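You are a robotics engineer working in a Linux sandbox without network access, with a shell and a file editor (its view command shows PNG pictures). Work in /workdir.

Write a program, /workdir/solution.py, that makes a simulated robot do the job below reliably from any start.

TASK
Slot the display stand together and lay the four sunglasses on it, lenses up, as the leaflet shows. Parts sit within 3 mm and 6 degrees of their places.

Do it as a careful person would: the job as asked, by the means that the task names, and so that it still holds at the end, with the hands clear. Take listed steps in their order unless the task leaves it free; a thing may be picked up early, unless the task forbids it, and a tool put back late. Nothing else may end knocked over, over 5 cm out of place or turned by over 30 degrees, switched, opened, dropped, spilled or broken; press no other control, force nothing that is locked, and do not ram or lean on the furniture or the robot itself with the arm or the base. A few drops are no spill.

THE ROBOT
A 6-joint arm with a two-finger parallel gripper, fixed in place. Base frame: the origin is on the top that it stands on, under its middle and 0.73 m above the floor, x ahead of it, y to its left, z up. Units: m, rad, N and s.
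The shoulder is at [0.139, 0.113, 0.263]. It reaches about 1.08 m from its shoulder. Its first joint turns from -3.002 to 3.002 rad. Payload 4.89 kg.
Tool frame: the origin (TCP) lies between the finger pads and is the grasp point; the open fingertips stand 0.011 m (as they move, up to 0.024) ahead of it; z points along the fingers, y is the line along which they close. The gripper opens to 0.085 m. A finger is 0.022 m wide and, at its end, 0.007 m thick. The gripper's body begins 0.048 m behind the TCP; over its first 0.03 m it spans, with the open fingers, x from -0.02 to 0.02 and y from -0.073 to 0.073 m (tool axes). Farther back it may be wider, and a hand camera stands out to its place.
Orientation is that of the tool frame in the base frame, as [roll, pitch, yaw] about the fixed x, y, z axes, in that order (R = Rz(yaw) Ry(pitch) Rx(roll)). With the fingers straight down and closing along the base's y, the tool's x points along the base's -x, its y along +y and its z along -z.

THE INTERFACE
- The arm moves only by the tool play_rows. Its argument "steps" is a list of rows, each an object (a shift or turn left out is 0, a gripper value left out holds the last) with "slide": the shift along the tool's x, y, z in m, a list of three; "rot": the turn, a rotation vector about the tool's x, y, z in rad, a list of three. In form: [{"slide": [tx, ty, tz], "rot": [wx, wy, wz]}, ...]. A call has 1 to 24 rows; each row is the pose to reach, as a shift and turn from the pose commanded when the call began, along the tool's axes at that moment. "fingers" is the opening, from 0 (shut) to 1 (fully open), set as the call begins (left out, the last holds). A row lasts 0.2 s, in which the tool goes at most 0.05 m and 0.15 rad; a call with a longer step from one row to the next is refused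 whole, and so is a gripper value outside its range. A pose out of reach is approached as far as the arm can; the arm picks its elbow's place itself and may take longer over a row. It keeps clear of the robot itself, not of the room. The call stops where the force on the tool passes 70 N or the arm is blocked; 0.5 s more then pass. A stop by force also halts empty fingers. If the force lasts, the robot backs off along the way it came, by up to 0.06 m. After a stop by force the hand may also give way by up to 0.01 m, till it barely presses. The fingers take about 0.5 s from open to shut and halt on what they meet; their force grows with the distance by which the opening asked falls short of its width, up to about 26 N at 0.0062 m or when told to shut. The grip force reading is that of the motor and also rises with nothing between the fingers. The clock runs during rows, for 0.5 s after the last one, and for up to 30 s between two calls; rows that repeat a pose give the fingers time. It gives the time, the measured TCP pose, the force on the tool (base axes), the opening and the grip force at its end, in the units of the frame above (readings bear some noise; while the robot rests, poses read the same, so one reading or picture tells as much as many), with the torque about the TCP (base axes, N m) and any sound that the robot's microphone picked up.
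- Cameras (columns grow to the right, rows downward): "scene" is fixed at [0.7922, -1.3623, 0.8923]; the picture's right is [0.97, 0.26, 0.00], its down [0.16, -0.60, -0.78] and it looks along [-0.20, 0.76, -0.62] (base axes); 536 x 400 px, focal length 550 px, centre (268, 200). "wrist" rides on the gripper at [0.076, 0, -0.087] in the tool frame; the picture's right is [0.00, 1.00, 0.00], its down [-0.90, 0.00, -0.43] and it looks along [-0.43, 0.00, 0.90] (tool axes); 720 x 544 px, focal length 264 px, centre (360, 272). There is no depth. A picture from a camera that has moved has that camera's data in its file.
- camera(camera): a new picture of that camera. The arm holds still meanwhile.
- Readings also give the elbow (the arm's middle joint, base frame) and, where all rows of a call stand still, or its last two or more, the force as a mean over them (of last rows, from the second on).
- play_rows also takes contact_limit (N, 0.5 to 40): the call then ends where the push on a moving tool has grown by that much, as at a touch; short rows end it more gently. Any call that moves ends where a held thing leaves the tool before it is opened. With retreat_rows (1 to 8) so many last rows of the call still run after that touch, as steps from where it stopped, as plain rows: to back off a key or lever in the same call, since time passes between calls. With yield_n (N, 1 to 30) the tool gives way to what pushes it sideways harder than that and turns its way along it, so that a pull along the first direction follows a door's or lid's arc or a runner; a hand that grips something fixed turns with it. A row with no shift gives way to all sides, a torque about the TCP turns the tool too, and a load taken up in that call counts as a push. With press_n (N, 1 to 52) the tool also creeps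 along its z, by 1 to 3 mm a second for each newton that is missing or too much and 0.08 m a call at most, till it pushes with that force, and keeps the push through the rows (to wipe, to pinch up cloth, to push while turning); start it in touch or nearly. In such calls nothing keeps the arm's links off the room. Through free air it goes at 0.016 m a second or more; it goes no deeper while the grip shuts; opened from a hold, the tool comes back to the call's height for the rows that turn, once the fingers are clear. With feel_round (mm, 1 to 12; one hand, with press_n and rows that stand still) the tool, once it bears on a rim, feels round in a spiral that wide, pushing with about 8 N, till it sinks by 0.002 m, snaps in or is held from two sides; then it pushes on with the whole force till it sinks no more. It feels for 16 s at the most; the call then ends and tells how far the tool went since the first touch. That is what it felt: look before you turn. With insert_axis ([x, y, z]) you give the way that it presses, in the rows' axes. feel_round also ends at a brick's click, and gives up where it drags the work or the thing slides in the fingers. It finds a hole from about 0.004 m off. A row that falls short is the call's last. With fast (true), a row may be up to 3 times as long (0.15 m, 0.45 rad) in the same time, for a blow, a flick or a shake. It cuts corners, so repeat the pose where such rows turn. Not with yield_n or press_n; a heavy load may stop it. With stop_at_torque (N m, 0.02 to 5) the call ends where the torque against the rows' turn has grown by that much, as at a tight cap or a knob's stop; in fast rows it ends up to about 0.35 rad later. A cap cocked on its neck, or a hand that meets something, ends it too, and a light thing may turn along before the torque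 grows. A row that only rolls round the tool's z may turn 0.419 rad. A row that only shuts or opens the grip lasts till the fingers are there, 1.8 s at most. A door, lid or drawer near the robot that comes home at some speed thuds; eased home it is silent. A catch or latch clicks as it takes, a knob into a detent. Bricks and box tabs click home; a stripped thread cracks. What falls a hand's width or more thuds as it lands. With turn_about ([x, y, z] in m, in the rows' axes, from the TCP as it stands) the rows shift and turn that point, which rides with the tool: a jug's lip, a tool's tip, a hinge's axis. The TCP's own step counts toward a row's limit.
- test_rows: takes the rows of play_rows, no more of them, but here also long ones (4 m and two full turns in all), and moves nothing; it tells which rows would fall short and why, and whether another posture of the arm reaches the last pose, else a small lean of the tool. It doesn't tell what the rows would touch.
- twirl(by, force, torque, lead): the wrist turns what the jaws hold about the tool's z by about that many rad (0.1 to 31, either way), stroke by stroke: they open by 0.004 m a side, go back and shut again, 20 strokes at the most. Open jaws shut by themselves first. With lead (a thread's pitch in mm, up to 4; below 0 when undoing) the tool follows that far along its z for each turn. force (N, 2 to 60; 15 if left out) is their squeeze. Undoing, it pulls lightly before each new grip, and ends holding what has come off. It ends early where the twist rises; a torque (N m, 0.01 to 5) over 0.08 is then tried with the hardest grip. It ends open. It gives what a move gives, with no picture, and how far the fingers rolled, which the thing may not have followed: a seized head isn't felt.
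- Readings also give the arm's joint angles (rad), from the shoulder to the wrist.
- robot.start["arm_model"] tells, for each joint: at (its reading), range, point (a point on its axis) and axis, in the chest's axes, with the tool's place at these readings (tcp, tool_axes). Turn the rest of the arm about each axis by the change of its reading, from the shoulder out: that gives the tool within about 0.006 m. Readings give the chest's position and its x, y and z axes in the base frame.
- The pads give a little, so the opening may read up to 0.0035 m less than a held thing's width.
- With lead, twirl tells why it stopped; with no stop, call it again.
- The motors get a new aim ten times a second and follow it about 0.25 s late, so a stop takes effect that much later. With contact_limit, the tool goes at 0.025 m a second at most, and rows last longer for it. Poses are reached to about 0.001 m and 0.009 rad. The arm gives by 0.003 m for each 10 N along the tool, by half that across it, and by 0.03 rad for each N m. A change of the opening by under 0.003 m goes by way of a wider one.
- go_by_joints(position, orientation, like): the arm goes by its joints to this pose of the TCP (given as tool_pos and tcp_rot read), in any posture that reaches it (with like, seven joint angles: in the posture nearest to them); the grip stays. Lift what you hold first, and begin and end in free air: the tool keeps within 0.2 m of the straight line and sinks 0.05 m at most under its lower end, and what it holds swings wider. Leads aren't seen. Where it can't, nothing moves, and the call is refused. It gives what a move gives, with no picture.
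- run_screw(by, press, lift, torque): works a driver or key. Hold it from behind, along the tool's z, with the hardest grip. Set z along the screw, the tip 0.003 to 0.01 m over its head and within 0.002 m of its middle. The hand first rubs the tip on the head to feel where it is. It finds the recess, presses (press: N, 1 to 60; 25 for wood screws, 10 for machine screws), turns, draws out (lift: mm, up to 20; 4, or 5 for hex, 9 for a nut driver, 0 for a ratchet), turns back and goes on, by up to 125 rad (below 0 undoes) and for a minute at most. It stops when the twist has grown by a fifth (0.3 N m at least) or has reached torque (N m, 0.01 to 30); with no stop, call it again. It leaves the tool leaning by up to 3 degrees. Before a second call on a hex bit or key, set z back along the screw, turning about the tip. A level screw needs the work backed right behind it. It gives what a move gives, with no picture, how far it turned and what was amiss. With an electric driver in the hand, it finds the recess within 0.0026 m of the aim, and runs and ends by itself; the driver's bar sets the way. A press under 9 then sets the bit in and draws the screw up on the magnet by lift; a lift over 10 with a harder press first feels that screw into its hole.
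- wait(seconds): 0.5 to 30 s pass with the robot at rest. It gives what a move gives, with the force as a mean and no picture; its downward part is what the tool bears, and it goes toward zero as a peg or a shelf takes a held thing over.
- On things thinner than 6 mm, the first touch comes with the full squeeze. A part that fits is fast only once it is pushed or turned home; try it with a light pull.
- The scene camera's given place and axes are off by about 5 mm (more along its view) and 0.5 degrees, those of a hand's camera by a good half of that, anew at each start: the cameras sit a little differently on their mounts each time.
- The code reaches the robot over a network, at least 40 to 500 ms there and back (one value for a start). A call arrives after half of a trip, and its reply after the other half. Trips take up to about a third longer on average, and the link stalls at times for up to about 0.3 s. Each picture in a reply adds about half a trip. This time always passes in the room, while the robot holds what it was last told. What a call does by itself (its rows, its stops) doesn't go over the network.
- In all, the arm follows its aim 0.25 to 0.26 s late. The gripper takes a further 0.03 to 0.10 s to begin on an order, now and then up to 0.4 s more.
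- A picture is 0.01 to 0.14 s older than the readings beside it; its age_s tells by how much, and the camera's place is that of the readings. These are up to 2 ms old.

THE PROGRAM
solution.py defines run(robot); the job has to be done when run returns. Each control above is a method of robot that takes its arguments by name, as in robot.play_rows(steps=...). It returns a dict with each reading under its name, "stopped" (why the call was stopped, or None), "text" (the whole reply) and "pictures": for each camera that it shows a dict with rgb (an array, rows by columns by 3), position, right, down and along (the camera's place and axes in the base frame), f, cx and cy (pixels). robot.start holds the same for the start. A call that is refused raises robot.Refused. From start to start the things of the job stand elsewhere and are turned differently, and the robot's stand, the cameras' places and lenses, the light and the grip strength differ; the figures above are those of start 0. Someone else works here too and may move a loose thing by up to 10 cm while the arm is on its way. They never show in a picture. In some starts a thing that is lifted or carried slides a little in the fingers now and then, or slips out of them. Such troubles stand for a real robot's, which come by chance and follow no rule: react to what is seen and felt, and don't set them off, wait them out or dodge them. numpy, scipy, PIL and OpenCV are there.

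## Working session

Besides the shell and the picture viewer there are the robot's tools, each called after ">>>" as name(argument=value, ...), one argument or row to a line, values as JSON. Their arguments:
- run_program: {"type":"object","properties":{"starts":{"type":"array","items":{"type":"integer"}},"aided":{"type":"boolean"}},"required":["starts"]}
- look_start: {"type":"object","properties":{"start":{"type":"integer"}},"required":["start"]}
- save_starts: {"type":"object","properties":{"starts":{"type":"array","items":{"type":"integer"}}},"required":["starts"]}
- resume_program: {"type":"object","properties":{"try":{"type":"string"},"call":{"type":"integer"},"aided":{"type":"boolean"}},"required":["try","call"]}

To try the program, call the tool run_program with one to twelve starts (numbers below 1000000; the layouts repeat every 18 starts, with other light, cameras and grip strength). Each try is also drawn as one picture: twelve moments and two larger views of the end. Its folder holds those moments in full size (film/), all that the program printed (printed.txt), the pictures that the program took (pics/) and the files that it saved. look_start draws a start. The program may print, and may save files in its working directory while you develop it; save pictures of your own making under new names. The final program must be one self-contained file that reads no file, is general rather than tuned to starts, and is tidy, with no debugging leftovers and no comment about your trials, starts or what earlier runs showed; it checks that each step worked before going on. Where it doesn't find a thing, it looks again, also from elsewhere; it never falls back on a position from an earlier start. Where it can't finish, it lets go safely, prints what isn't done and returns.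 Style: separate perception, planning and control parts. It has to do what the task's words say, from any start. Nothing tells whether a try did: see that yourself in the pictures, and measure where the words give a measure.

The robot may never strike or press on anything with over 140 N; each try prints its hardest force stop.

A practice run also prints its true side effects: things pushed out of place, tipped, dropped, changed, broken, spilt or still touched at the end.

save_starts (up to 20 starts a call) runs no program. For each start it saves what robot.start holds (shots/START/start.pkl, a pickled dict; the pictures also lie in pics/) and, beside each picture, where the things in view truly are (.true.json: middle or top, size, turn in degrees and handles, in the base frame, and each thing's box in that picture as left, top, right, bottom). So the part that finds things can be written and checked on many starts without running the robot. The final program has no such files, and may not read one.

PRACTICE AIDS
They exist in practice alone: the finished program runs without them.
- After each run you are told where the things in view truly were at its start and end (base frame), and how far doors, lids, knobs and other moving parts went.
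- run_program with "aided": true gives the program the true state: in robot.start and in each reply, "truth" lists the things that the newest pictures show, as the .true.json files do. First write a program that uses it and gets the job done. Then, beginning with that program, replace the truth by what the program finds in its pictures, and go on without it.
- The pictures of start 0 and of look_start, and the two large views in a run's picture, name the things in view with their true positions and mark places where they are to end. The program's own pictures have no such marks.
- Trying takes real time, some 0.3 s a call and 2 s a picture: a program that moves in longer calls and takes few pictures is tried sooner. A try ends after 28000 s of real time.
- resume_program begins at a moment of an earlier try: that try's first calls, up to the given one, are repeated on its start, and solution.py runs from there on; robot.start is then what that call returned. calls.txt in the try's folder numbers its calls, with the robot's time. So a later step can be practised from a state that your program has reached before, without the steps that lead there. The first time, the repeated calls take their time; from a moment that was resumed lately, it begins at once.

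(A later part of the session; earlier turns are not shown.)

```bash
cd /workdir/tmp; cat src/a_geometry.py src/b_perception.py
```

```text
"""Slots the display stand together and lays the four sunglasses on it.

Lengths are millimetres, angles radians, and a pose is a 4x4 matrix. The stand's own frame has its origin on the
table under the middle of the base, x towards the lowest step, y across the steps and z up.
"""
import copy
import functools
import itertools

import cv2
import numpy as np
from scipy.interpolate import CubicSpline
from scipy.spatial.transform import Rotation

inv = np.linalg.inv


# ======================================================================================================================
# Geometry
# ======================================================================================================================

def frame(x=0.0, y=0.0, z=0.0, roll=0.0, pitch=0.0, yaw=0.0):
    pose = np.eye(4)
    pose[:3, :3] = Rotation.from_euler('xyz', [roll, pitch, yaw]).as_matrix()
    pose[:3, 3] = x, y, z
    return pose


def motion(twist):
    """The pose given by a shift and a rotation vector, or one for each row of them."""
    twist = np.asarray(twist, float)
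    pose = np.tile(np.eye(4), (*twist.shape[:-1], 1, 1))
    pose[..., :3, :3] = Rotation.from_rotvec(twist[..., 3:]).as_matrix()
    pose[..., :3, 3] = twist[..., :3]
    return pose


def twist_of(pose):
    return np.r_[pose[:3, 3], Rotation.from_matrix(pose[:3, :3]).as_rotvec()]


def carry(pose, points):
    return points @ pose[:3, :3].T + pose[:3, 3]


def heading(pose):
    return np.arctan2(pose[1, 0], pose[0, 0])


def raised(pose, height):
    return frame(z=height) @ pose


def wrapped(angle, about=0.0):
    return (angle - about + np.pi) % (2 * np.pi) - np.pi + about


def distance(a, b):
    return np.linalg.norm(a[:3, 3] - b[:3, 3])


def box(x, y, z):
    """A box as its lowest and highest corner. A single number stands for a span of that size about zero."""
    return np.array([sorted(s) if np.ndim(s) else (-s / 2, s / 2) for s in (x, y, z)], float).T


def span(middle, size):
    return middle - size / 2, middle + size / 2


def pairs(x, y):
    """The four points that are mirror images of one another."""
    return list(itertools.product((x, -x), (y, -y)))


def corners(block):
    return np.array(list(itertools.product(*block.T)))


def ticks(low, high, spacing, margin):
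    margin = min(margin, 0.4 * (high - low))
    return np.linspace(low + margin, high - margin, max(2, int((high - low - 2 * margin) / spacing) + 1))


class Solid:
    """Disjoint blocks with disjoint pockets cut into them."""

    def __init__(self, blocks, pockets=()):
        self.blocks = np.array(blocks)
        self.boxes = np.array([*blocks, *pockets])
        self.signs = np.r_[np.ones(len(blocks)), -np.ones(len(pockets))]
        self.bounds = np.array([self.blocks[:, 0].min(0), self.blocks[:, 1].max(0)])

    def contains(self, points):
        points = points[:, None]
        return ((points > self.boxes[:, 0]) & (points < self.boxes[:, 1])).all(2) @ self.signs > 0

    def thickness_between(self, eye, points):
        """How much material lies on the straight way from the eye to each point."""
        rays = points - eye
        bounds = (self.boxes - eye)[None] / np.where(abs(rays) < 1e-9, 1e-9, rays)[:, None, None]
        enter, leave = bounds.min(2).max(2).clip(0, 1), bounds.max(2).min(2).clip(0, 1)
        return (leave - enter).clip(0) @ self.signs * np.linalg.norm(rays, axis=1)

    def gaps(self, points):
        """The distance of each point from the blocks, negative inside."""
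        points = points[..., None, :]
        outside = np.maximum(self.blocks[:, 0] - points, points - self.blocks[:, 1])
        return (np.linalg.norm(outside.clip(0), axis=-1) + outside.max(-1).clip(None, 0)).min(-1)

    def gap_to(self, points):
        return self.gaps(points).min()

    def edge_points(self, spacing=3.0):
        """Points on the edges as rows of (place, direction, normal of one face, normal of the other)."""
        rows, unit = [], np.eye(3)
        quadrants = list(itertools.product((-1, 1), repeat=2))
        for block, axis, (i, j) in itertools.product(self.boxes, range(3), itertools.product((0, 1), repeat=2)):
            a, b = (axis + 1) % 3, (axis + 2) % 3
            places = (ticks(*block[:, axis], spacing, 1.5)[:, None] * unit[axis]
                      + block[i, a] * unit[a] + block[j, b] * unit[b])
            filled = np.array([self.contains(places + 0.01 * (s * unit[a] + t * unit[b])) for s, t in quadrants]).T
            for place, around in zip(places, filled):
                if around.sum() == 1:
                    s, t = quadrants[around.argmax()]
                    rows.append((place, unit[axis], -s * unit[a], -t * unit[b]))
        return np.array(rows)

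    def face_points(self, spacing=8.0, margin=2.5):
        """Points on the faces as rows of (place, normal)."""
        rows = []
        for block, axis, side in itertools.product(self.blocks, range(3), (0, 1)):
            normal = np.eye(3)[axis] * (2 * side - 1)
            axes = [[block[side, k]] if k == axis else ticks(*block[:, k], spacing, margin) for k in range(3)]
            places = np.array(list(itertools.product(*axes)))
            bare = self.contains(places - 0.01 * normal) & ~self.contains(places + 0.01 * normal)
            rows += [(place, normal) for place in places[bare]]
        return np.array(rows)

    def surface(self):
        return np.vstack([self.edge_points(5.0)[:, 0], self.face_points()[:, 0]])


class Hull(Solid):
    """A solid that encloses a thing roughly, and so does not hide what lies within it."""

    def thickness_between(self, eye, points):
        return super().thickness_between(eye, points) * (self.gaps(points) > 3)


class Relief:
    """The greatest height of some points within a margin round each spot of the table."""

    CELL, CORNER, SIZE = 5, (-300, -1200), 300

    def __init__(self, points, margin, least=0):
        heights = np.full((self.SIZE, self.SIZE), least, np.float32)
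        np.maximum.at(heights, self._cells(points), points[:, 2])
        self.heights = cv2.dilate(heights, np.ones((2 * margin // self.CELL + 1,) * 2, np.uint8))

    def _cells(self, points):
        cells = ((points[..., :2] - self.CORNER) / self.CELL).astype(int).clip(0, self.SIZE - 1)
        return cells[..., 0], cells[..., 1]

    def clearances(self, points):
        return points[..., 2] - self.heights[self._cells(points)]

    def carries(self, points, slack):
        """For each of many sets of points, whether those that touch the relief lie all round their middle."""
        angles = np.arange(8) * np.pi / 4
        reach = (points - points.mean(1, keepdims=True))[..., :2] @ np.float32([np.cos(angles), np.sin(angles)])
        touching = self.clearances(points) < slack
        return ((reach > -slack) & touching[..., None]).any(1).all(1) & (points[..., 2].min(1) > -slack)


class Shape:
    """What a thing looks like: its bodies as (solid, place) pairs, its edges, and patches of known colour."""

    def __init__(self, bodies, edges, patches):
        self.bodies, self.edges, self.patches = bodies, edges, patches

    @classmethod
    def plain(cls, solid, colour):
        return cls([(solid, np.eye(4))], solid.edge_points(), {colour: solid.face_points()})

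    @classmethod
    def join(cls, shapes):
        colours = {colour for shape in shapes for colour in shape.patches}
        return cls([body for shape in shapes for body in shape.bodies], np.vstack([shape.edges for shape in shapes]),
                   {c: np.vstack([shape.patches[c] for shape in shapes if c in shape.patches]) for c in colours})

    def bodies_at(self, pose):
        return [(solid, pose @ place) for solid, place in self.bodies]

    def at(self, pose):
        def moved(rows):
            rows = rows @ pose[:3, :3].T
            rows[:, 0] += pose[:3, 3]
            return rows

        return Shape(self.bodies_at(pose), moved(self.edges),
                     {colour: moved(rows) for colour, rows in self.patches.items()})


# ======================================================================================================================
# The kit
# ======================================================================================================================

STEPS = range(4)
STEP_DEPTH, STEP_RISE, LOWEST_STEP = 63.0, 22.0, 38.0
BASE_TOP, POCKET_FLOOR = 18.0, 4.0
CHEEK_X, CHEEK_Y, POST_X, POST_Y = 10.0, 50.0, -133.1, 72.0
NOTCH_X, TAB_X = 120.5, 91.4
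GLASSES_AT_REST = frame(z=13, pitch=-0.075)


def step_top(step):
    return LOWEST_STEP + STEP_RISE * step


def base_shape():
    depth = POCKET_FLOOR, BASE_TOP
    grooves = [box(span(CHEEK_X, 257.5), span(side * CHEEK_Y, 6.8), depth) for side in (-1, 1)]
    holes = [box(span(POST_X, 14.8), span(side * POST_Y, 14.8), depth) for side in (-1, 1)]
    return Shape.plain(Solid([box(296, 180, (0, BASE_TOP))], grooves + holes), 'walnut')


def cheek_shape():
    blocks, notches = [], []
    for step in STEPS:
        back, top = STEP_DEPTH * step, step_top(step) - 57
        blocks.append(box((127.9 - back, -128 if step == 3 else 127.9 - back - STEP_DEPTH), 6, (-53, top)))
        blocks.append(box(span(TAB_X - back, 16), 6, (top, top + 5.5)))
        notches.append(box(span(NOTCH_X - back, 6.8), 6, (top - 7, top)))
    return Shape.plain(Solid(blocks, notches), 'birch')


def sign_shape():
    """The sign, as long as its rounded corners make it look from above."""
    solid = Solid([box(188.4, 4, 100)], [box(span(side * POST_Y, 14.8), 4, (-50, -41)) for side in (-1, 1)])
    faces = solid.face_points()
    beside_mirror = (abs(faces[:, 0, 0]) > 66) | (faces[:, 0, 2] > 46)
    return Shape([(solid, np.eye(4))], solid.edge_points(), {'teal': faces[beside_mirror]})


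def glasses_shape(colour):
    """Folded sunglasses at rest on the plane z = 0, lenses up: x along the frame, y from the brow to the nose."""
    lens = np.array([(11, -5), (11.5, 3.2), (15.4, 11.3), (24.8, 15.3), (38.6, 15.6), (51.8, 11.9), (56.8, 0.9),
                     (56.5, -7.5), (52.3, -11.2), (42, -12.6), (28, -12.5), (15.6, -11.3)])
    rim = np.array([(7, -6.1), (8.9, 3.9), (13.7, 13.2), (24.4, 17.5), (38.9, 17.8), (53.2, 13.7), (59.4, 1.5),
                    (60.5, -8.9), (54.2, -16.3), (42.3, -18.3), (27.7, -18.3), (13.4, -16.2)])
    temples = np.array([[(-66, -10.5, 1), (0, -9, 1), (24, -6, 1), (38, 0, 1.5), (56, 16, 2.5)],
                        [(66, -10.5, 13), (0, -8.5, 6.5), (-24, -6, 4), (-38, 0, 2.5), (-56, 16, 1.5)]])

    def both_sides(outline, at):
        x, y = CubicSpline(np.arange(13), np.vstack([outline, outline[:1]]), bc_type='periodic')(at).T
        return carry(GLASSES_AT_REST, np.vstack([np.c_[side * x, y, 7.9 - 2.5 * (x / 50) ** 2] for side in (-1, 1)]))

    def rows(places, *directions):
        return np.stack(np.broadcast_arrays(places, *directions), 1)

    around, brow, up = np.arange(0, 12, 0.25), np.arange(8.25, 11, 0.25), GLASSES_AT_REST[:3, 2]
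    places, ahead = (np.vstack([both_sides(lens, around + d), both_sides(rim, brow + d)]) for d in (0, 0.01))
    tangents = (ahead - places) / np.linalg.norm(ahead - places, axis=1, keepdims=True)
    band = both_sides((lens + rim) / 2, np.r_[around[::3], brow])
    glass = both_sides(0.7 * lens + 0.3 * lens.mean(0), around[::4])
    folded = np.vstack([np.linspace(a, b, 8) for temple in temples for a, b in itertools.pairwise(temple)])
    beside_temples = np.linalg.norm((glass[:, None] - folded)[..., :2], axis=2).min(1) > 5
    front = Hull([box(121, (-18.3, 17.7), (2, 7)), *(box(span(x, 8), (-13, -7), (-5, 4)) for x in (-64.5, 64.5))])
    back = Hull([box(133, (-13, -5), (0, 7)), *(box(span(x, 26), (-5, 17), (0, 4)) for x in (-45, 45))])
    return Shape([(front, GLASSES_AT_REST), (back, np.eye(4))],
                 np.vstack([rows(places, tangents, up, up), rows(places - 3.2 * up, tangents, -up, -up)]),
                 {colour: np.vstack([rows(band + up, up), rows(np.vstack([band - 2 * up, folded]), -up)]),
                  'black': np.vstack([rows(glass, up), rows(glass[beside_temples], -up)])})


def rail_shape():
    notches = [box(span(side * CHEEK_Y, 6.8), 6, (-14, -7)) for side in (-1, 1)]
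    return Shape.plain(Solid([box(156, 6, 28)], notches), 'teal')


def board_shape():
    slots = [box(span(side * CHEEK_Y, 7), 17, 6) for side in (-1, 1)]
    return Shape.plain(Solid([box(156, 50, 6)], slots), 'birch')


def post_shape():
    return Shape.plain(Solid([box(13.6, 13.6, 145)], [box(4.8, 13.6, (54.5, 72.5))]), 'walnut')


HALF_TURNS = {'x': frame(roll=np.pi), 'y': frame(pitch=np.pi), 'z': frame(yaw=np.pi)}


class Kind:
    """A sort of thing.

    A part waits with its origin at rest_height, is held across a width along the y axis of the grip frame, and sinks
    by joint_depth when it is slotted in. It is the same after half a turn about each axis named in symmetry.
    """

    def __init__(self, name, shape, rest_height=0.0, grip=None, width=0.0, joint_depth=0.0, symmetry='',
                 in_holder=False):
        self.name, self.shape, self.rest_height = name, shape, rest_height
        self.grip, self.width, self.joint_depth, self.in_holder = grip, width, joint_depth, in_holder
        self.turns = [np.eye(4)] + [HALF_TURNS[axis] for axis in symmetry]
        self.points = np.vstack([carry(place, solid.surface()) for solid, place in shape.bodies])
        self.middle, self.size = self.points.mean(0), np.ptp(self.points, axis=0)


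BASE = Kind('base', base_shape())
CHEEK = Kind('cheek', cheek_shape(), 57, frame(-26, 0, 32), 6, 14, in_holder=True)
RAIL = Kind('rail', rail_shape(), 18, frame(z=20.5), 6, 14, 'z', in_holder=True)
BOARD = Kind('board', board_shape(), 15, frame(76, 0, 15.5), 50, 16, 'zxy')
POST = Kind('post', post_shape(), 74.5, frame(z=62, yaw=-np.pi / 2), 14, 14, 'z', in_holder=True)
SIGN = Kind('sign', sign_shape(), 54, frame(z=42), 4, 27, 'z', in_holder=True)
GLASSES = [Kind(f'{colour} sunglasses', glasses_shape(colour), 0, frame(33, -0.3, 20.5), 35, 10)
           for colour in ('white', 'green', 'purple', 'yellow')]


def holder(*blocks):
    return Kind('holder', Shape.plain(Solid(blocks), 'beech'))


# The things in which the parts come, each with the places of its parts.
HOLDERS = {
    holder(box(340, 60, (0, 12))): {RAIL: pairs(86, 18)},
    holder(*(box(340, span(y, 28), (0, 12)) for y in (-40, 40)),
           *(box(span(x, 12), 52, (0, 6)) for x in (-148, 148))): {BOARD: pairs(93, 40)},
    holder(box((-150, 191), (-46, 52), (0, 16))):
        {CHEEK: [(0, -33.5), (0, 2.5)], SIGN: [(18, 38.7)], POST: [(172.7, -28), (172.7, 28)]},
}
LEAFLET = Kind('leaflet', Shape.plain(Solid([box((-1, 0), 420, (0, 297))]), 'paper').at(frame(pitch=-np.pi / 6)))
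TABLE_RIM = Shape.plain(Solid([box((-80, 0), 500, (-0.1, 0))]), 'grey')
TABLE_RIM.edges = TABLE_RIM.edges[TABLE_RIM.edges[:, 0, 0] == 0]


class Seat:
    """Where a part belongs in the stand's frame, and the seats of the two parts that it is slotted onto."""

    def __init__(self, name, kind, place, supports=()):
< truncated lines 341-513 >
... 255 * (colour in PALE)
            self._colour_maps[colour, slack] = match
        return self._colour_maps[colour, slack]

    def colour_match(self, colour, index, slack=0):
        """For some pixels, how well one within the slack round each fits a named colour, from 0 to 1."""
        return self._colour_map(colour, slack)[index] / np.float32(255)

    def nearest_edges(self, pixels, normals, reach):
        """Searches along the normals; gives the offset of the best colour step and its strength.

        Steps are located in linear light, where blur spreads them evenly to both sides.
        """
        offsets = np.arange(-reach - 1, reach + 1.01, 0.25)
        profile = 0
        for aside in (-1, 0, 1):
            line = (pixels + aside * normals[:, ::-1] * (1, -1))[:, None] + normals[:, None] * offsets[:, None]
            profile = profile + cv2.remap(self.light, line.astype(np.float32), None, cv2.INTER_CUBIC).clip(0) / 3
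        slope, strength = (np.linalg.norm(p[:, 4:] - p[:, :-4], axis=2) for p in (profile, 255 * profile ** (1 / GAMMA)))
        before, at, after, offsets = slope[:, :-2], slope[:, 1:-1], slope[:, 2:], offsets[3:-3]
        peaks = np.where((at >= before) & (at > after), strength[:, 1:-1], 0)
        best = np.arange(len(pixels)), (np.sqrt(peaks) * np.exp(-0.5 * (offsets / reach) ** 2)).argmax(1)
        fraction = 0.5 * (before - after)[best] / np.minimum((before - 2 * at + after)[best], -1e-9)
        return offsets[best[1]] + 0.25 * fraction.clip(-1, 1), peaks[best]


def learn_colour_cast(view, area):
    """The commonest tint within an area of the grey table is the camera's cast."""
    (x0, y0), (x1, y1) = area
    points = np.array(list(itertools.product(np.arange(x0, x1, 5), np.arange(y0, y1, 5), [0])))
    tints = view.chroma[view.index(view.project(points[view.visible(points, [])]))].astype(np.float32)
    crowd = (np.linalg.norm(tints[::20, None] - tints, axis=2) < 0.04).sum(1)
    view.camera.cast = tints[np.linalg.norm(tints - tints[::20][crowd.argmax()], axis=1) < 0.06].mean(0)


class EdgeMatches:
    """The visible edge points of a posed shape, each paired with an edge in one picture."""

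    def __init__(self, view, shape, pose, others, reach):
        self.view = view
        bodies = shape.bodies_at(pose) + list(others)
        points, tangents = shape.edges[:, 0], shape.edges[:, 1]
        sight = points - carry(inv(pose), view.pose[:3, 3])
        shown = view.visible(carry(pose, points), bodies) & facing(sight[:, None], shape.edges[:, 2:]).any(1)
        pixels = view.project(carry(pose, points))
        along = view.project(carry(pose, points + 0.1 * tangents)) - pixels
        length = np.linalg.norm(along, axis=1)
        shown &= length > 0.015
        direction = abs(tangents[shown]).argmax(1)
        shares = np.bincount(direction)[direction] ** -0.5
        self.visible, self.all_shares = shown.sum(), shares.sum()
        points, pixels = points[shown], pixels[shown]
        normals = along[shown, ::-1] * (1, -1) / length[shown, None]
        offsets, strength = view.nearest_edges(pixels, normals, reach) if shown.any() else np.zeros((2, 0))
        found = strength > 5
        self.points, self.normals, self.shares = points[found], normals[found], shares[found]
        self.targets = (pixels + normals * offsets[:, None])[found]
        self.crispness = (strength[found] / 25).clip(0, 1)
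        self.weights = self.crispness * (length[shown][found] * 10).clip(0, 1)

    def residuals(self, pose):
        """Pixel errors, and their derivatives by a twist of the body and by one of the camera."""
        relative = inv(self.view.pose) @ pose
        seen = carry(relative, self.points)
        errors = ((self.view.pixels(seen) - self.targets) * self.normals).sum(1)
        depth = seen[:, 2:]
        pull = np.c_[self.normals, -(self.normals * seen[:, :2]).sum(1, keepdims=True) / depth]
        pull *= self.view.focal / depth
        local = pull @ relative[:3, :3]
        return errors, np.c_[local, np.cross(self.points, local)], -np.c_[pull, np.cross(seen, pull)]


class Fit:
    """A measured pose, with the shares of its edges that are found, that are crisp, and of patches that match."""

    def __init__(self, pose, support, crispness, tint, visible):
        self.pose, self.support, self.tint, self.visible = pose, support, tint, visible
        self.outline = (support + crispness) / 2
        self.score = self.outline * tint if visible >= 25 else 0.0

    def good(self, least_outline):
        return self.outline > least_outline and self.score > 0.3


def tint_share(shape, pose, views, others):
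    """The share of the visible patches that have the right colour, for the colour that does worst."""
    placed, shares = shape.at(pose), []
    for colour, rows in placed.patches.items():
        matches = []
        for view in views:
            sight = view.pose[:3, 3] - rows[:, 0]
            points = rows[(sight * rows[:, 1]).sum(1) > 0.25 * np.linalg.norm(sight, axis=1), 0]
            points = points[view.visible(points, placed.bodies + list(others))]
            matches += list(view.colour_match(colour, view.index(view.project(points))))
        shares.append((sum(matches) + 0.5) / (len(matches) + 1))
    return min(shares)


def refine(shape, guess, views, freedom, others=(), reaches=(3, 2, 1.5), calibrate=False):
    """Fits a shape to the edges in the views.

    The freedom tells how far the pose may be expected to lie from the guess along and about each of its axes.
    With calibrate, the way the camera sits on its mount is fitted too.
    """
    pose, camera = guess, views[0].camera
    mount_freedom = np.repeat((5.0, 0.01), 3) if calibrate else np.zeros(6)
    prior = 1 / np.maximum(np.r_[freedom, mount_freedom], 1e-7) ** 2
    for reach in reaches:
        matches = [EdgeMatches(view, shape, pose, others, reach) for view in views]
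        weights = np.concatenate([match.weights for match in matches])
        for _ in range(5):
            errors, by_body, by_camera = map(np.concatenate, zip(*(match.residuals(pose) for match in matches)))
            jacobian = np.c_[by_body, by_camera]
            weighted = jacobian.T * weights / (1 + (errors / (0.3 * reach)) ** 2)
            offset = np.r_[twist_of(inv(guess) @ pose), twist_of(camera.correction) * calibrate]
            step = -np.linalg.solve(weighted @ jacobian + np.diag(prior), weighted @ errors + prior * offset)
            pose = pose @ motion(step[:6])
            camera.correction = camera.correction @ motion(step[6:] * calibrate)
    shares = np.concatenate([match.shares for match in matches]) * (abs(errors) < 1)
    shares /= max(sum(match.all_shares for match in matches), 1)
    return Fit(pose, shares.sum(), shares @ np.concatenate([match.crispness for match in matches]),
               tint_share(shape, pose, views, others), sum(match.visible for match in matches))


def refine_lengthwise(shape, guess, views, freedom, others):
    """Fits a shape of which little shows where it lies along x, as when a plate is seen edge-on."""
    fits = [refine(shape, guess @ frame(x), views, freedom, others, (4, 2, 1.5)) for x in np.arange(-18, 19, 1.5)]
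    return max(fits, key=lambda fit: fit.score - 0.04 * np.log1p(distance(fit.pose, guess) / 1.5))


def thinned(rows, count):
    return rows[np.random.default_rng(0).permutation(len(rows))[:count]].astype(np.float32)


def seen_from(view, poses, rows):
    """Rows of a point and some directions, in the camera's frame, for each of many poses."""
    relative = (inv(view.pose) @ poses).astype(np.float32)
    turned = [rows[:, k] @ relative[:, :3, :3].transpose(0, 2, 1) for k in range(rows.shape[1])]
    turned[0] += relative[:, None, :3, 3]
    return turned


def facing(points, normals):
    return (points * normals).sum(2) < 0


def colour_scores(shape, poses, views, tolerance):
    """For each pose, about what share of the patches fall on their colour."""
    scores, up = np.ones(len(poses)), poses[:, 2, :3].mean(0)
    for colour, rows in shape.patches.items():
        upward = rows[:, 1] @ up * (np.linalg.norm(up) > 0.95)
        rows = np.vstack([thinned(rows[upward > 0.5], 14), thinned(rows[abs(upward) <= 0.5], 28)])[:28]
        total, count = 0.0, 2.0
        for view in views:
            points, normals = seen_from(view, poses, rows)
            index = view.index(view.pixels(points))
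            shown = view.free_area[index] & facing(points, normals)
            slack = int(0.5 * tolerance * view.focal / max(np.median(points[:, 0, 2]), 80) + 0.5)
            total, count = total + (view.colour_match(colour, index, slack) * shown).sum(1), count + shown.sum(1)
        scores = np.minimum(scores, total / count)
    return scores


def edge_scores(shape, poses, views, tolerance):
    """For each pose, about what share of the edges fall near an edge that runs their way."""
    direction = abs(shape.edges[:, 1]).argmax(1)
    rows = np.vstack([thinned(shape.edges[direction == k], 40) for k in range(3)])
    total, count = 0.0, 20.0
    for view in views:
        points, tangents, *normals = seen_from(view, poses, rows)
        index = view.index(view.pixels(points))
        shown = view.free_area[index] & (facing(points, normals[0]) | facing(points, normals[1]))
        along = tangents[..., :2] * points[..., 2:] - points[..., :2] * tangents[..., 2:]
        direction = np.rint(np.arctan2(-along[..., 0], along[..., 1]) * DIRECTIONS / np.pi).astype(int) % DIRECTIONS
        slack = 0.7 + 0.5 * tolerance * view.focal / np.maximum(points[..., 2], 40)
        near = np.exp(-0.5 * (view.edge_distance[(direction, *index)] / (4 * slack)) ** 2)
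        total, count = total + (near * shown).sum(1), count + shown.sum(1)
    return total / count


def in_chunks(function, rows):
    """Applies a function to a few thousand rows at a time, which keeps the memory needed small."""
    return np.concatenate([function(chunk) for chunk in np.array_split(rows, len(rows) // 3000 + 1)])


def unit_twist(shape, least_lever):
    """The shifts and turns that each move a shape by about a millimetre."""
    levers = [np.linalg.norm(np.delete(shape.edges[:, 0], axis, 1), axis=1).max() for axis in range(3)]
    return 1 / np.r_[1, 1, 1, np.maximum(levers, least_lever) * 0.7]


def best_poses(shape, guess, views, extent, tolerance, count):
    """The best distinct poses on a grid about the guess, whose cells move the shape by about the tolerance."""
    cell = tolerance * unit_twist(shape, 40)
    axes = [np.linspace(-size, size, 2 * int(np.ceil(size / step)) + 1, dtype=np.float32)
            for size, step in zip(extent, cell)]
    twists = np.stack(np.meshgrid(*axes, copy=False), -1).reshape(-1, 6)
    scores = in_chunks(lambda chunk: colour_scores(shape, guess @ motion(chunk), views, tolerance), twists)
    keep = np.argsort(-scores)[:max((scores > 0.5).sum(), 2000)]
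    twists, scores = twists[keep], np.sqrt(scores[keep])
    scores *= in_chunks(lambda chunk: edge_scores(shape, guess @ motion(chunk), views, tolerance), twists)
    found = []
    while len(found) < count and scores.max() > 0:
        best = twists[scores.argmax()]
        found.append(guess @ motion(best))
        scores[(abs(twists - best) < 2.5 * cell).all(1)] = 0
    return found, cell * (np.array(extent) > 0)


def search(shape, guess, views, extent, others=(), count=2, freedom=None):
    """Fits of a shape within an extent along and about the axes of a guess, the best first."""
    extent = np.array(extent, float)
    tolerance = np.clip(extent[:3].max() / 6, 1.2, 7)
    poses, cell = best_poses(shape, guess, views, extent, tolerance, count)
    if tolerance > 2:
        poses = [closer for pose in poses for closer in best_poses(shape, pose, views, 1.2 * cell, tolerance / 3.5, 2)[0]]
    fits = [refine(shape, pose, views, extent if freedom is None else freedom, others) for pose in poses]
    return sorted(fits, key=lambda fit: -fit.score)


def poses_on_colour(shape, views, region, rng, count=60000):
    """Random poses that put some patch of a shape at a spot in a region that has its colour in all the views.

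    Every other one lies squarely on one of its faces.
    """
    def odds_of(points):
        matches, sightings = 0.0, 0.5
        for view in views:
            index = view.index(view.project(points))
            shown = view.free_area[index]
            matches, sightings = matches + view.colour_match(colour, index, 1) * shown, sightings + shown
        return (matches / sightings) ** 6 + 1e-12

    colour, patches = next(iter(shape.patches.items()))
    spots = rng.uniform(*region, (10 * count, 3))
    odds = in_chunks(odds_of, spots)
    angles = rng.uniform(-1, 1, (count, 3)) * np.pi
    angles[:, 1] = np.arcsin(angles[:, 1] / np.pi)
    angles[::2, :2] = np.round(angles[::2, :2] / (np.pi / 2)) * np.pi / 2
    poses = motion(np.c_[np.zeros((count, 3)), Rotation.from_euler('xyz', angles).as_rotvec()])
    anchors = (poses[:, :3, :3] @ rng.choice(patches[:, 0], count)[..., None])[..., 0]
    poses[:, :3, 3] = rng.choice(spots, count, p=odds / odds.sum()) - anchors
    return poses


def varied_best(poses, scores, count, alike):
    """The best poses, of which only so many may lie alike."""
    poses = poses[np.argsort(-scores)]
    cells = np.round(np.c_[poses[:, :3, 3] / 40, abs(poses[:, 2, :3]) * 1.5, abs(poses[:, 0, :3]) * 1.5])
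    cells = np.unique(cells, axis=0, return_inverse=True)[1].ravel()
    return poses[np.tril(cells[:, None] == cells).sum(1) <= alike][:count]


def search_any_way_up(shape, views, region, relief, alike, others):
    """Fits of a shape that rests anyhow on a relief in a region, the best first. Alike are bodies of the same colour.

    The best of many random poses are varied again and again, each time by less.
    """
    def first_scores(chunk):
        placed = outline @ chunk[:, :3, :3].transpose(0, 2, 1) + chunk[:, None, :3, 3]
        return colour_scores(shape, chunk, masked, tolerance) * relief.carries(placed, tolerance + 3)

    rng, masked = np.random.default_rng(0), [view.limited_to(region, alike) for view in views]
    poses = poses_on_colour(shape, masked, region, rng)
    outline = thinned(np.vstack([carry(place, solid.surface()) for solid, place in shape.bodies]), 120)
    for tolerance in 14 * 0.7 ** np.arange(8):
        scores = in_chunks(first_scores, poses)
        keep = np.argsort(-scores)[:4000]
        scores = scores[keep] * np.sqrt(edge_scores(shape, poses[keep], masked, tolerance))
        best = varied_best(poses[keep], scores, 240, 12)
        twists = 0.4 * tolerance * unit_twist(shape, 12) * rng.normal(size=(40 * len(best), 6))
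        poses = np.vstack([best, np.repeat(best, 40, 0) @ motion(twists)])
    fits = [refine(shape, pose, views, ANY_WAY, others) for pose in varied_best(best, -np.arange(len(best)), 12, 1)]
    return sorted(fits, key=lambda fit: -fit.score)
```

```bash
cd /workdir/tmp; sed -n 338,360p src/a_geometry.py; sed -n 1,156p src/b_perception.py
```

```text
    """Where a part belongs in the stand's frame, and the seats of the two parts that it is slotted onto."""

    def __init__(self, name, kind, place, supports=()):
        self.name, self.kind, self.place, self.supports = name, kind, place, supports


def leaflet_seats():
    """All seats, in the order of the leaflet."""
    def across(x, step, height):
        return frame(CHEEK_X + x - STEP_DEPTH * step, 0, step_top(step) + height, yaw=-np.pi / 2)

    sides = ('first', 1), ('second', -1)
    cheeks = [Seat(f'{name} cheek', CHEEK, frame(CHEEK_X, side * CHEEK_Y, 57)) for name, side in sides]
    rails = [Seat(f'rail of step {step + 1}', RAIL, across(NOTCH_X, step, 0), cheeks) for step in STEPS]
    boards = [Seat(f'board of step {step + 1}', BOARD, across(TAB_X, step, 3), cheeks) for step in STEPS]
    posts = [Seat(f'{name} post', POST, frame(POST_X, side * POST_Y, 76.5)) for name, side in sides]
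    sign = Seat('sign', SIGN, frame(POST_X, 0, 172, yaw=-np.pi / 2), posts)
    glasses = [Seat(kind.name, kind, across(TAB_X, step, 6)) for step, kind in enumerate(GLASSES)]
    return [*cheeks, *rails, *boards, *posts, sign, *glasses]


SEATS = leaflet_seats()
KINDS = list(dict.fromkeys(seat.kind for seat in SEATS))


# ======================================================================================================================
# Perception
# ======================================================================================================================

NOMINAL_MOUNT = np.array([[0, -0.9028, -0.43, 76.4], [1, 0, 0, 0], [0, -0.43, 0.9028, -87.8], [0, 0, 0, 1]])
GAMMA, DIRECTIONS = 2.2, 12
ANY_WAY = 5, 5, 5, 0.2, 0.2, 0.2

# Ranges of log(red / green), log(blue / green) and log brightness, all relative to the grey table.
COLOURS = {
    'walnut': ((0.15, 0.38), (-0.33, -0.04), (-1.1, 0.0)),
    'birch': ((-0.06, 0.2), (-0.45, -0.12), (-0.4, 1.2)),
    'teal': ((-1.1, -0.22), (-0.1, 0.12), (-1.3, 0.5)),
    'black': ((-0.25, 0.3), (-0.2, 0.3), (-3.0, -0.7)),
    'grey': ((-0.07, 0.07), (-0.09, 0.09), (-0.9, 0.7)),
    'paper': ((-0.1, 0.12), (-0.14, 0.1), (-0.8, 1.5)),
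    'white': ((-0.06, 0.06), (-0.06, 0.06), (0.25, 1.5)),
    'green': ((-1.2, -0.3), (-0.7, -0.2), (-0.6, 0.6)),
    'purple': ((0.1, 0.6), (0.3, 1.1), (-0.6, 0.7)),
    'yellow': ((-0.02, 0.36), (-2.0, -0.52), (-0.5, 1.2)),
}
# The colours that bright sunlight may bleach out of a picture.
PALE = 'birch', 'grey', 'paper', 'white', 'yellow'


def finger_reach(opening):
    """How far the fingertips stand ahead of the tool's origin."""
    return np.sqrt(57.5 ** 2 - (opening / 2 - 5.7) ** 2) - 33.0


@functools.cache
def hand_solid(opening):
    tip, half = finger_reach(opening), opening / 2
    blocks = [box(40, 2 * max(67, half + 32), (tip - 102, tip - 66)), box(78, 90, (tip - 205, tip - 102)),
              box(120, 120, (tip - 330, tip - 205)), box((39, 100), 40, (-130, -70)), box((-57, -39), 36, (-120, -77))]
    for side in (-1, 1):
        for width, inner, outer, low, high in ((22, 0, 7.5, 0, 13), (22, 0, 12.5, 13, 28), (24, 0, 13.5, 28, 37),
                                               (32, 0, 24, 37, 44), (34, 0, 32, 44, 54), (38, 0, 38, 54, 66)):
            blocks.append(box(width, (side * (half + inner), side * (half + outer)), (tip - high, tip - low)))
    return Solid(blocks)


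@functools.cache
def hand_points(opening):
    hand = hand_solid(opening)
    return np.vstack([*map(corners, hand.blocks), hand.edge_points(10.0)[::3, 0]])


class Camera:
    """What is learnt about the wrist camera on the job: how it sits on its mount, and its colour cast."""

    def __init__(self):
        self.correction = np.eye(4)
        self.cast = np.zeros(2)


class View:
    """One wrist picture, with the maps that shapes are matched against."""

    def __init__(self, picture, opening, camera):
        self.camera = camera
        self.focal = picture['f']
        self.centre = np.array([picture['cx'], picture['cy']]) - 0.5
        self.reported = np.eye(4)
        axes = np.array([picture[name] for name in ('right', 'down', 'along')]).T
        self.reported[:3, :3] = Rotation.from_matrix(axes).as_matrix()
        self.reported[:3, 3] = 1000 * np.array(picture['position'])
        self.tool = self.reported @ inv(NOMINAL_MOUNT)
        self.hand = hand_solid(opening)
        self.image = np.asarray(picture['rgb'], np.uint8)
        self.light = ((np.arange(256, dtype=np.float32) / 255) ** GAMMA)[self.image]
        logs = self._logs()
        self.chroma = (logs[..., ::2] - logs[..., 1:2]).astype(np.float16)
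        self.brightness = (logs.max(2) - np.median(logs[:len(logs) // 2].max(2))).astype(np.float16)
        self._colour_maps = {}

    def _logs(self):
        return np.log(cv2.GaussianBlur(self.image.astype(np.float32), (0, 0), 0.8) + 16)

    def edge_distance(self):
        """For each direction and pixel, how many quarter pixels away the nearest edge is that runs that way."""
        slope_x, slope_y = (cv2.Sobel(self._logs(), cv2.CV_32F, *order) / 8 for order in ((1, 0), (0, 1)))
        noise = np.median(np.hypot(slope_x, slope_y).max(2))
        threshold = 1000 * max(0.02, 3.5 * noise)
        edges = cv2.Canny((1000 * slope_x).astype(np.int16), (1000 * slope_y).astype(np.int16), 0.6 * threshold,
                          threshold, L2gradient=True)
        doubled = np.arctan2((2 * slope_x * slope_y).sum(2), (slope_x ** 2 - slope_y ** 2).sum(2))
        maps = []
        for k in range(DIRECTIONS):
            elsewhere = (edges == 0) | (abs(wrapped(doubled - 2 * np.pi * k / DIRECTIONS)) > 0.6)
            gaps = cv2.distanceTransform(elsewhere.astype(np.uint8), cv2.DIST_L2, 5)
            maps.append((4 * gaps + 0.5).clip(0, 255).astype(np.uint8))
        return np.array(maps)

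    @property
    def pose(self):
        return self.reported @ self.camera.correction

    def pixels(self, seen):
        """The pixels of points given in the camera's frame."""
        return seen[..., :2] / np.maximum(seen[..., 2:], 1.0) * self.focal + self.centre

    def project(self, points):
        return self.pixels(carry(inv(self.pose), points))

    def covered_by(self, bodies):
        """The pixels that (solid, pose) pairs cover, with a narrow border."""
        covered = np.zeros(self.image.shape[:2], np.uint8)
        for solid, pose in bodies:
            for block in solid.blocks:
                seen = carry(inv(self.pose) @ pose, corners(block))
                if seen[:, 2].min() > 5:
                    cv2.fillConvexPoly(covered, cv2.convexHull(self.pixels(seen).astype(np.int32)), 1)
        return cv2.dilate(covered, np.ones((3, 3), np.uint8)) > 0

    def free_area(self):
        """Where the picture shows neither its own border nor the hand."""
        return np.pad(~self.covered_by([(self.hand, self.tool)])[5:-5, 5:-5], 5)

    def limited_to(self, region, but):
        """The same view, showing only a region, and there not what some bodies cover."""
        view, table = copy.copy(self), Solid([np.minimum(region, (np.inf, np.inf, 20))])
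        view.free_area = self.free_area & self.covered_by([(table, np.eye(4))]) & ~self.covered_by(but)
        view.edge_distance = self.edge_distance
        return view

    def index(self, pixels):
        rows, columns = self.image.shape[:2]
        whole = (pixels + 0.5).astype(np.int32)
        return whole[..., 1].clip(0, rows - 1), whole[..., 0].clip(0, columns - 1)

    def visible(self, points, bodies):
        """Which points show in the picture, given the (solid, pose) pairs that may hide them."""
        shown = self.free_area[self.index(self.project(points))]
        for solid, pose in bodies:
            local = inv(pose)
            shown[shown] = solid.thickness_between(carry(local, self.pose[:3, 3]), carry(local, points[shown])) < 0.3
        return shown

    def _colour_map(self, colour, slack):
        if (colour, slack) not in self._colour_maps:
            if slack:
                match = cv2.dilate(self._colour_map(colour, 0), np.ones((2 * slack + 1,) * 2, np.uint8))
            else:
                features = np.dstack([self.chroma, self.brightness]) - np.float32([*self.camera.cast, 0])
                low, high = np.float32(COLOURS[colour]).T
                excess = np.maximum(low - features, features - high).clip(0) / np.float32([0.05, 0.05, 0.15])
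                match = (255 * np.exp(-0.5 * (excess ** 2).sum(2))).astype(np.uint8)
                match[(self.image[..., :2] > 245).all(2)] = 255 * (colour in PALE)
            self._colour_maps[colour, slack] = match
        return self._colour_maps[colour, slack]
```

```bash
cd /workdir/tmp; cat src/c_bench.py
```

```text
WORK_AREA = frame(400, -370), (260, 470)
HOLDER_LEVEL = Solid([box(4000, 4000, (0, 19))]), np.eye(4)
CERTAIN, PLAUSIBLE = 0.55, 0.35


class Setback(Exception):
    """A step did not go as planned."""


class Item:
    """A thing at a pose. A part is astray when it has fallen or been laid down, and may then lie any way up."""

    def __init__(self, kind, pose, astray=False):
        self.kind, self.pose, self.astray, self.seen = kind, pose, astray, True

    @property
    def middle(self):
        return carry(self.pose, self.kind.middle)

    @property
    def lengthwise(self):
        """A level frame at its middle, with x along its length."""
        x, y, _ = self.pose[:3, self.kind.size.argmax()]
        return frame(*self.middle, yaw=np.arctan2(y, x))

    @property
    def bodies(self):
        return self.kind.shape.bodies_at(self.pose)

    @property
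    def points(self):
        return carry(self.pose, self.kind.points)


class Bench:
    """Where everything is, as last seen."""

    def __init__(self):
        self.base = None
        self.fitted = {}
        self.loose = []
        self.holders = []
        self.leaflet = None
        self.layby = None

    def items(self):
        return [item for item in (self.base, *self.fitted.values(), *self.loose, *self.holders, self.leaflet) if item]

    def points(self, but=None):
        return np.vstack([item.points for item in self.items() if item is not but])

    def missing(self, kind):
        """How many parts of a kind are neither fitted nor known to lie somewhere."""
        return sum(seat.kind is kind for seat in SEATS) - sum(item.kind is kind for item in self.items())

    def bodies(self, but=None):
        return [body for item in self.items() if item is not but for body in item.bodies]

    def remove(self, item):
        self.loose = [other for other in self.loose if other is not item]
        self.fitted = {seat: other for seat, other in self.fitted.items() if other is not item}

    def spot_base(self, view):
        learn_colour_cast(view, ((200, -750), (550, -50)))
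        fits = search(BASE.shape, frame(400, -400), [view], (220, 300, 0, 0, 0, np.pi), count=6)
        if not fits or fits[0].score < 0.15:
            raise Setback('the base is not in view')
        self.base = Item(BASE, fits[0].pose)

    def calibrate(self, turned, others):
        """Fits the base and the camera's mount together, from views with the tool turned different ways and others."""
        camera, views = turned[0].camera, turned + others
        camera.correction = np.eye(4)
        seen = [search(BASE.shape, self.base.pose, [view], (25, 25, 0, 0, 0, 0.03), count=3) for view in turned]
        if not all(seen):
            raise Setback('the base is not in view')
        equations = np.vstack([np.c_[np.eye(2), -view.tool[:2, :2]] for view in turned])
        middle_and_shift = np.linalg.lstsq(equations, np.concatenate([fits[0].pose[:2, 3] for fits in seen]), None)[0]
        results = []
        for turn in (0, np.pi):
            camera.correction = inv(NOMINAL_MOUNT) @ frame(*middle_and_shift[2:]) @ NOMINAL_MOUNT
            fit = refine(BASE.shape, frame(*middle_and_shift[:2], yaw=heading(self.base.pose) + turn), views,
                         (10, 10, 0, 0, 0, 0.05), reaches=(10, 7, 4, 2.5, 1.5, 1.5), calibrate=True)
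            results.append((fit, camera.correction))
        fit, camera.correction = max(results, key=lambda result: result[0].support)
        self.base.pose = fit.pose
        if any(refine(BASE.shape, fit.pose, [view], np.zeros(6), reaches=(1.5,)).support < 0.85 for view in turned):
            raise Setback('the views of the base disagree')

    def is_new(self, kind, pose):
        """Whether a part at a pose would be another than those of its kind that are known."""
        return not any((abs((inv(item.pose) @ pose)[:3, 3]) < 0.8 * kind.size + 10).all()
                       for item in self.items() if item.kind is kind)

    def upright_fits(self, kind, views, turn):
        """Fits of parts that wait the right way up anywhere in the work area, turned from lengthwise by up to so much."""
        middle, extent = WORK_AREA
        return search(kind.shape, raised(middle, kind.rest_height), views, (*extent, 0, 0, 0, turn),
                      [HOLDER_LEVEL] * kind.in_holder, 2 * self.missing(kind) + 4)

    def spot_loose(self, kind, views):
        """Finds the parts of a kind as they are laid out: lengthwise, or turned any way if they stand in no holder."""
        for turn, least in [(0.45, CERTAIN)] if kind.in_holder else [(0.45, 0.65), (np.pi, CERTAIN)]:
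            for fit in self.upright_fits(kind, views, turn) if self.missing(kind) else []:
                if self.missing(kind) and fit.good(least) and self.is_new(kind, fit.pose):
                    self.loose.append(Item(kind, fit.pose))

    def confirm_loose(self, views):
        """Forgets the loose parts that are plainly not where they were."""
        for item in self.loose:
            kind = item.kind
            others = self.bodies(but=item) if item.astray else [HOLDER_LEVEL] * kind.in_holder
            fit = refine(kind.shape, item.pose, views, (1, 1, 0, 0, 0, 0.01), others)
            if not fit.good(0.45):
                self.remove(item)

    def fallen_fits(self, kind, views, region, but=None):
        """Fits of a part that rests any way up within a region, away from the known things of its colour."""
        others = [item for item in self.items() if item is not but]
        alike = [body for item in others if item.kind.shape.patches.keys() & kind.shape.patches for body in item.bodies]
        return search_any_way_up(kind.shape, views, region, Relief(self.points(but), 10), alike, self.bodies(but))

    def spot_missing(self, kind, views):
        """Looks for one more part of a kind, which may lie anywhere and any way up; tells whether it was found."""
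        points = self.points()
        front = points[:, 0].max() + 18 if self.layby is None else self.layby[0, 3]
        fallen = self.fallen_fits(kind, views, box((100, front), (points[:, 1].min() - 45, 450), (0, 130)))
        upright = [fit for fit in self.upright_fits(kind, views, 0.45 if kind.in_holder else np.pi)
                   if self.is_new(kind, fit.pose)]
        fits = [fit for fit in fallen + upright if fit.good(0.5) and fit.visible > 60]
        if fits:
            fit = max(fits, key=lambda fit: fit.score - 0.1 * (fit in fallen))
            self.loose.append(Item(kind, fit.pose, astray=fit in fallen))
        return bool(fits)

    def spot_leaflet(self, views):
        fits = search(LEAFLET.shape, frame(160, -460), views, (140, 160, 0, 0, 0, 0.45), self.bodies(), 4)
        if fits and fits[0].good(CERTAIN):
            self.leaflet = Item(LEAFLET, fits[0].pose)

    def infer_holders(self):
        """Each holder lies where it accounts for the most parts."""
        for kind, places in HOLDERS.items():
            parts = [item for item in self.loose if item.kind in places]

            def votes(pose):
                return sum(np.linalg.norm((inv(pose) @ part.pose)[:2, 3] - places[part.kind], axis=1).min() < 4
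                           for part in parts)

            poses = [frame(*part.pose[:2, 3], yaw=heading(part.pose) + turn) @ frame(-x, -y)
                     for part in parts for x, y in places[part.kind] for turn in (0, np.pi)]
            self.holders += [Item(kind, max(poses, key=votes))] if poses else []

    def spot_layby(self, view):
        """Finds the table's front edge, and the bare stretch along it that is nearest to the stand.

        The lay-by's frame has its origin on the edge, and x pointing out over the floor.
        """
        fits = search(TABLE_RIM, frame(*view.tool[:2, 3]), [view], (200, 0, 0, 0, 0, 0.2), self.bodies(), 4)
        edges = [fit.pose for fit in fits if fit.good(CERTAIN)]
        area = np.array(list(itertools.product(range(-230, -10, 5), range(-150, 151, 5), [0])))
        for edge, along in itertools.product(sorted(edges, key=lambda edge: -edge[0, 3]), range(-200, 300, 10)):
            points = carry(edge @ frame(y=along), area)
            shown = view.visible(points, [])
            bare = view.colour_match('grey', view.index(view.project(points[shown])))
            if shown.mean() > 0.7 and bare.mean() > 0.97:
                self.layby = edge @ frame(y=along + 20)
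                return
        raise Setback('there is no room to lay a part down')

    def examine(self, item, views):
        """Measures a part that is astray; tells whether it is there. Its ends or sides may have been mixed up."""
        kind, others = item.kind, self.bodies(but=item)
        middle = frame(*kind.points.min(0) + kind.size / 2)
        turns = [np.eye(4), *HALF_TURNS.values()]
        turns += [turn @ frame(yaw=np.pi / 2) for turn in turns if kind is POST]
        found = search(kind.shape.at(inv(item.lengthwise) @ item.pose), item.lengthwise, views,
                       (12, 12, 8, 0, 0, 0.08), others, 2, ANY_WAY)
        guesses = [item.pose] + [fit.pose @ inv(item.lengthwise) @ item.pose for fit in found[:1]]
        region = np.array([item.points.min(0) - 30, item.points.max(0) + 30]).clip((-np.inf, -np.inf, 0))
        guesses += [fit.pose for fit in self.fallen_fits(kind, views, region, item)[:1]]
        fits = [refine(kind.shape, guess @ middle @ turn @ inv(middle), views, ANY_WAY, others, (5, 3, 2, 1.5))
                for guess in guesses for turn in turns]
        fit = max(fits, key=lambda fit: fit.score)
        doubt = 0.04 if kind in GLASSES or part_gap(item, fit.pose, self.points(but=item)) < 5 else 0.2
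        fit = max([fit, *resting_fits(kind, fit.pose, views, others)], key=lambda f: f.score - doubt * (f is fit))
        if fit.good(CERTAIN):
            item.pose = fit.pose
        return fit.good(CERTAIN)

    def locate(self, item, views):
        """Measures a loose part near its last place; tells whether it is there."""
        kind, turn = item.kind, 0.2
        if kind is POST:
            self.align_with_rack(item)
            turn = 0.0
        others = [body for other in self.items() if other.kind is not kind for body in other.bodies]
        others += [HOLDER_LEVEL] * kind.in_holder
        freedom = 5, 5, 0.3, 0.02, 0.002, 0.01 + turn / 5
        fits = search(kind.shape, item.pose, views, (20, 24, 0, 0, 0, turn), others, 6, freedom)
        fits.append(refine_lengthwise(kind.shape, item.pose, views, freedom, others))
        fit = max(fits, key=lambda fit: fit.score)
        if fit.good(CERTAIN):
            item.pose = fit.pose
        return fit.good(CERTAIN)

    def still_there(self, item, view):
        fit = refine(item.kind.shape, item.pose, [view], (3, 3, 1, 0.02, 0.02, 0.03), self.bodies(but=item), (5, 3, 1.5))
        return fit.good(CERTAIN) and distance(fit.pose, item.pose) < 3

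    def align_with_rack(self, post):
        """A post is too slim to show its heading well, but stands square to the sign in the same rack."""
        for sign in self.loose:
            if sign.kind is SIGN:
                post.pose = post.pose @ frame(yaw=wrapped(2 * (heading(sign.pose) - heading(post.pose))) / 2)

    def find_stand(self, views):
        """Looks for the stand within a hand's length of its last place."""
        shape = self.stand_shape()
        fits = [refine(shape, self.base.pose, views, (3, 3, 0, 0, 0, 0.02))]
        if fits[0].support < 0.75:
            fits += search(shape, self.base.pose, views, (130, 130, 0, 0, 0, 0.6), count=4)
        fit = max(fits, key=lambda fit: fit.support)
        if fit.support < CERTAIN:
            raise Setback('the stand is not in view')
        self.shift_stand(fit.pose)

    def stand_shape(self, but=None):
        return Shape.join([item.kind.shape.at(inv(self.base.pose) @ item.pose)
                           for item in (self.base, *self.fitted.values()) if item is not but])

    def follow_stand(self, views, others=(), but=None):
        """Measures the stand, which may have slid on the table."""
        others = [body for item in (*self.loose, but) if item for body in item.bodies] + list(others)
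        fit = refine(self.stand_shape(but), self.base.pose, views, (3, 3, 0, 0, 0, 0.02), others, (5, 3, 2, 1.5))
        if fit.support < CERTAIN:
            raise Setback('the stand is not where it was')
        self.shift_stand(fit.pose)

    def shift_stand(self, pose):
        shift = pose @ inv(self.base.pose)
        for item in (self.base, *self.fitted.values()):
            item.pose = shift @ item.pose

    def follow_supports(self, seat, views, others=()):
        """Measures the parts that a seat lies on, which have some play in their slots."""
        for item in [self.fitted[support] for support in seat.supports] or [self.base]:
            freedom = {BASE: (0.5, 0.5, 0, 0, 0, 0.002), CHEEK: (0.7, 0.5, 0, 0.01, 0, 0.002),
                       POST: (0.7, 0.7, 0, 0.01, 0.01, 0.02)}[item.kind]
            fit = refine(item.kind.shape, item.pose, views, freedom, self.bodies(but=item) + list(others))
            if fit.score > PLAUSIBLE:
                item.pose = fit.pose

    def target(self, seat):
        """The pose in which a part fits the stand as it now is."""
        if not seat.supports:
            return self.base.pose @ seat.place
        x, _, z = seat.place[:3, 3]
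        first, second = (carry(self.fitted[support].pose @ inv(support.place), np.array([x, support.place[1, 3], z]))
                         for support in seat.supports)
        return frame(*(first + second)[:2] / 2, z, yaw=np.arctan2(*(second - first)[1::-1]))

    def upright_target(self, seat):
        """The target, shifted to where its supports do not lean. Cheeks lean only sideways, posts either way."""
        target = self.target(seat)
        along, across = (inv(target) @ self.base.pose @ seat.place)[:2, 3]
        return target @ frame(along, across * (seat.kind is SIGN))

    def measure_held(self, kind, hold, view):
        """The pose of a held part in the tool's frame.

        An upright part is seen end-on, which does not show how far it has slid down. A flat one may also have tipped.
        """
        shape, others = kind.shape.at(hold), self.bodies()
        fit = refine_lengthwise(shape, view.tool, [view], (1, 0.3, 0.3, 0.005, 0.002, 0.005), others)
        if not kind.in_holder:
            slid = search(shape, along_fingers(view.tool, 4), [view], (8, 0, 8, 0, 0.2, 0), others, 3,
                          (3, 0.3, 3, 0.005, 0.05, 0.005))
            fit = max([fit, *slid[:1]], key=lambda other: other.outline - 0.05 * (other is not fit))
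            if fit.outline < 0.4:
                raise Setback(f'the {kind.name} is not as it was in the fingers')
        return inv(view.tool) @ fit.pose @ hold

    def measure_placed(self, seat, views):
        """Measures a part that has been let go at or above its seat; tells whether it sits in it."""
        item, home = self.fitted[seat], self.target(seat)
        kind, others, freedom = item.kind, self.bodies(but=item), (3, 3, 5, 0.03, 0.05, 0.03)
        play = (3, 3, 0, 0.03, 0.01, 0.05) if kind in GLASSES else (1.5, 1.5, 0, 0.01, 0.01 * (kind is POST), 0.02)
        seated = max((refine(kind.shape, guess, views, play, others, (4, 2, 1.5))
                      for guess in (home, level_with(home, item.pose))), key=lambda fit: fit.score)
        fits = [refine(kind.shape, guess, views, freedom, others) for guess in (home, item.pose)]
        fits += search(kind.shape, raised(home, 6), views, (10, 6, 8, 0, 0.08, 0), others, 2, freedom)
        lifted = [fit for fit in fits if fit.score > seated.score + 0.05 and fit.pose[2, 3] > home[2, 3] - 1.5
                  and ((carry(fit.pose, kind.points) - carry(home, kind.points))[:, 2].max() > 2.5
                       or distance(fit.pose, seated.pose) > 4)]
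        fit = max([seated, *lifted], key=lambda fit: fit.score)
        item.seen = fit.score > PLAUSIBLE
        if item.seen:
            item.pose = fit.pose
        error = twist_of(inv(self.base.pose @ seat.place) @ fit.pose)
        return item.seen and fit is seated and np.linalg.norm(error[:3]) < 2.2 and np.linalg.norm(error[3:]) < 0.07


def part_gap(item, pose, obstacles):
    """How close a part at a pose comes to some points."""
    return min(solid.gap_to(carry(inv(place), obstacles)) for solid, place in item.kind.shape.bodies_at(pose))


def level_with(home, pose):
    """A pose at the height of home and upright, with the place and heading of another."""
    return frame(*pose[:2, 3], home[2, 3], yaw=heading(pose))


def squared(kind, pose, axis):
    """A part's pose, tipped about its middle till it rests on the lower of its faces across an axis."""
    up, middle = pose[2, :3], frame(*kind.middle)
    face = np.eye(3)[axis] * np.sign(up[axis])
    face = -GLASSES_AT_REST[:3, 2] if kind in GLASSES and face[2] < 0 else face
    turn = np.cross(face, up) / np.sinc(np.arccos(min(face @ up, 1)) / np.pi)
    return pose @ middle @ motion(np.r_[0, 0, 0, turn]) @ inv(middle)


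def resting_fits(kind, pose, views, others):
    """Yields fits of a part that is nearly level, taking it to rest squarely on the table or on a thing near it."""
    up = abs(pose[2, :3])
    pose = squared(kind, pose, up.argmax())
    points, level = carry(pose, kind.points), frame(*pose[:3, 3])
    tops = [carry(place, solid.blocks[:, 1])[:, 2] for solid, place in others
            if solid.gap_to(carry(inv(place), points)) < 5]
    for drop in np.unique(np.concatenate([[0], *tops]).round()) - points[:, 2].min():
        if up.max() > 0.98 and abs(drop) < 5:
            fit = refine(kind.shape.at(inv(level) @ pose), raised(level, drop), views, (3, 3, 0, 0, 0, 0.05), others)
            fit.pose = fit.pose @ inv(level) @ pose
            yield fit
```

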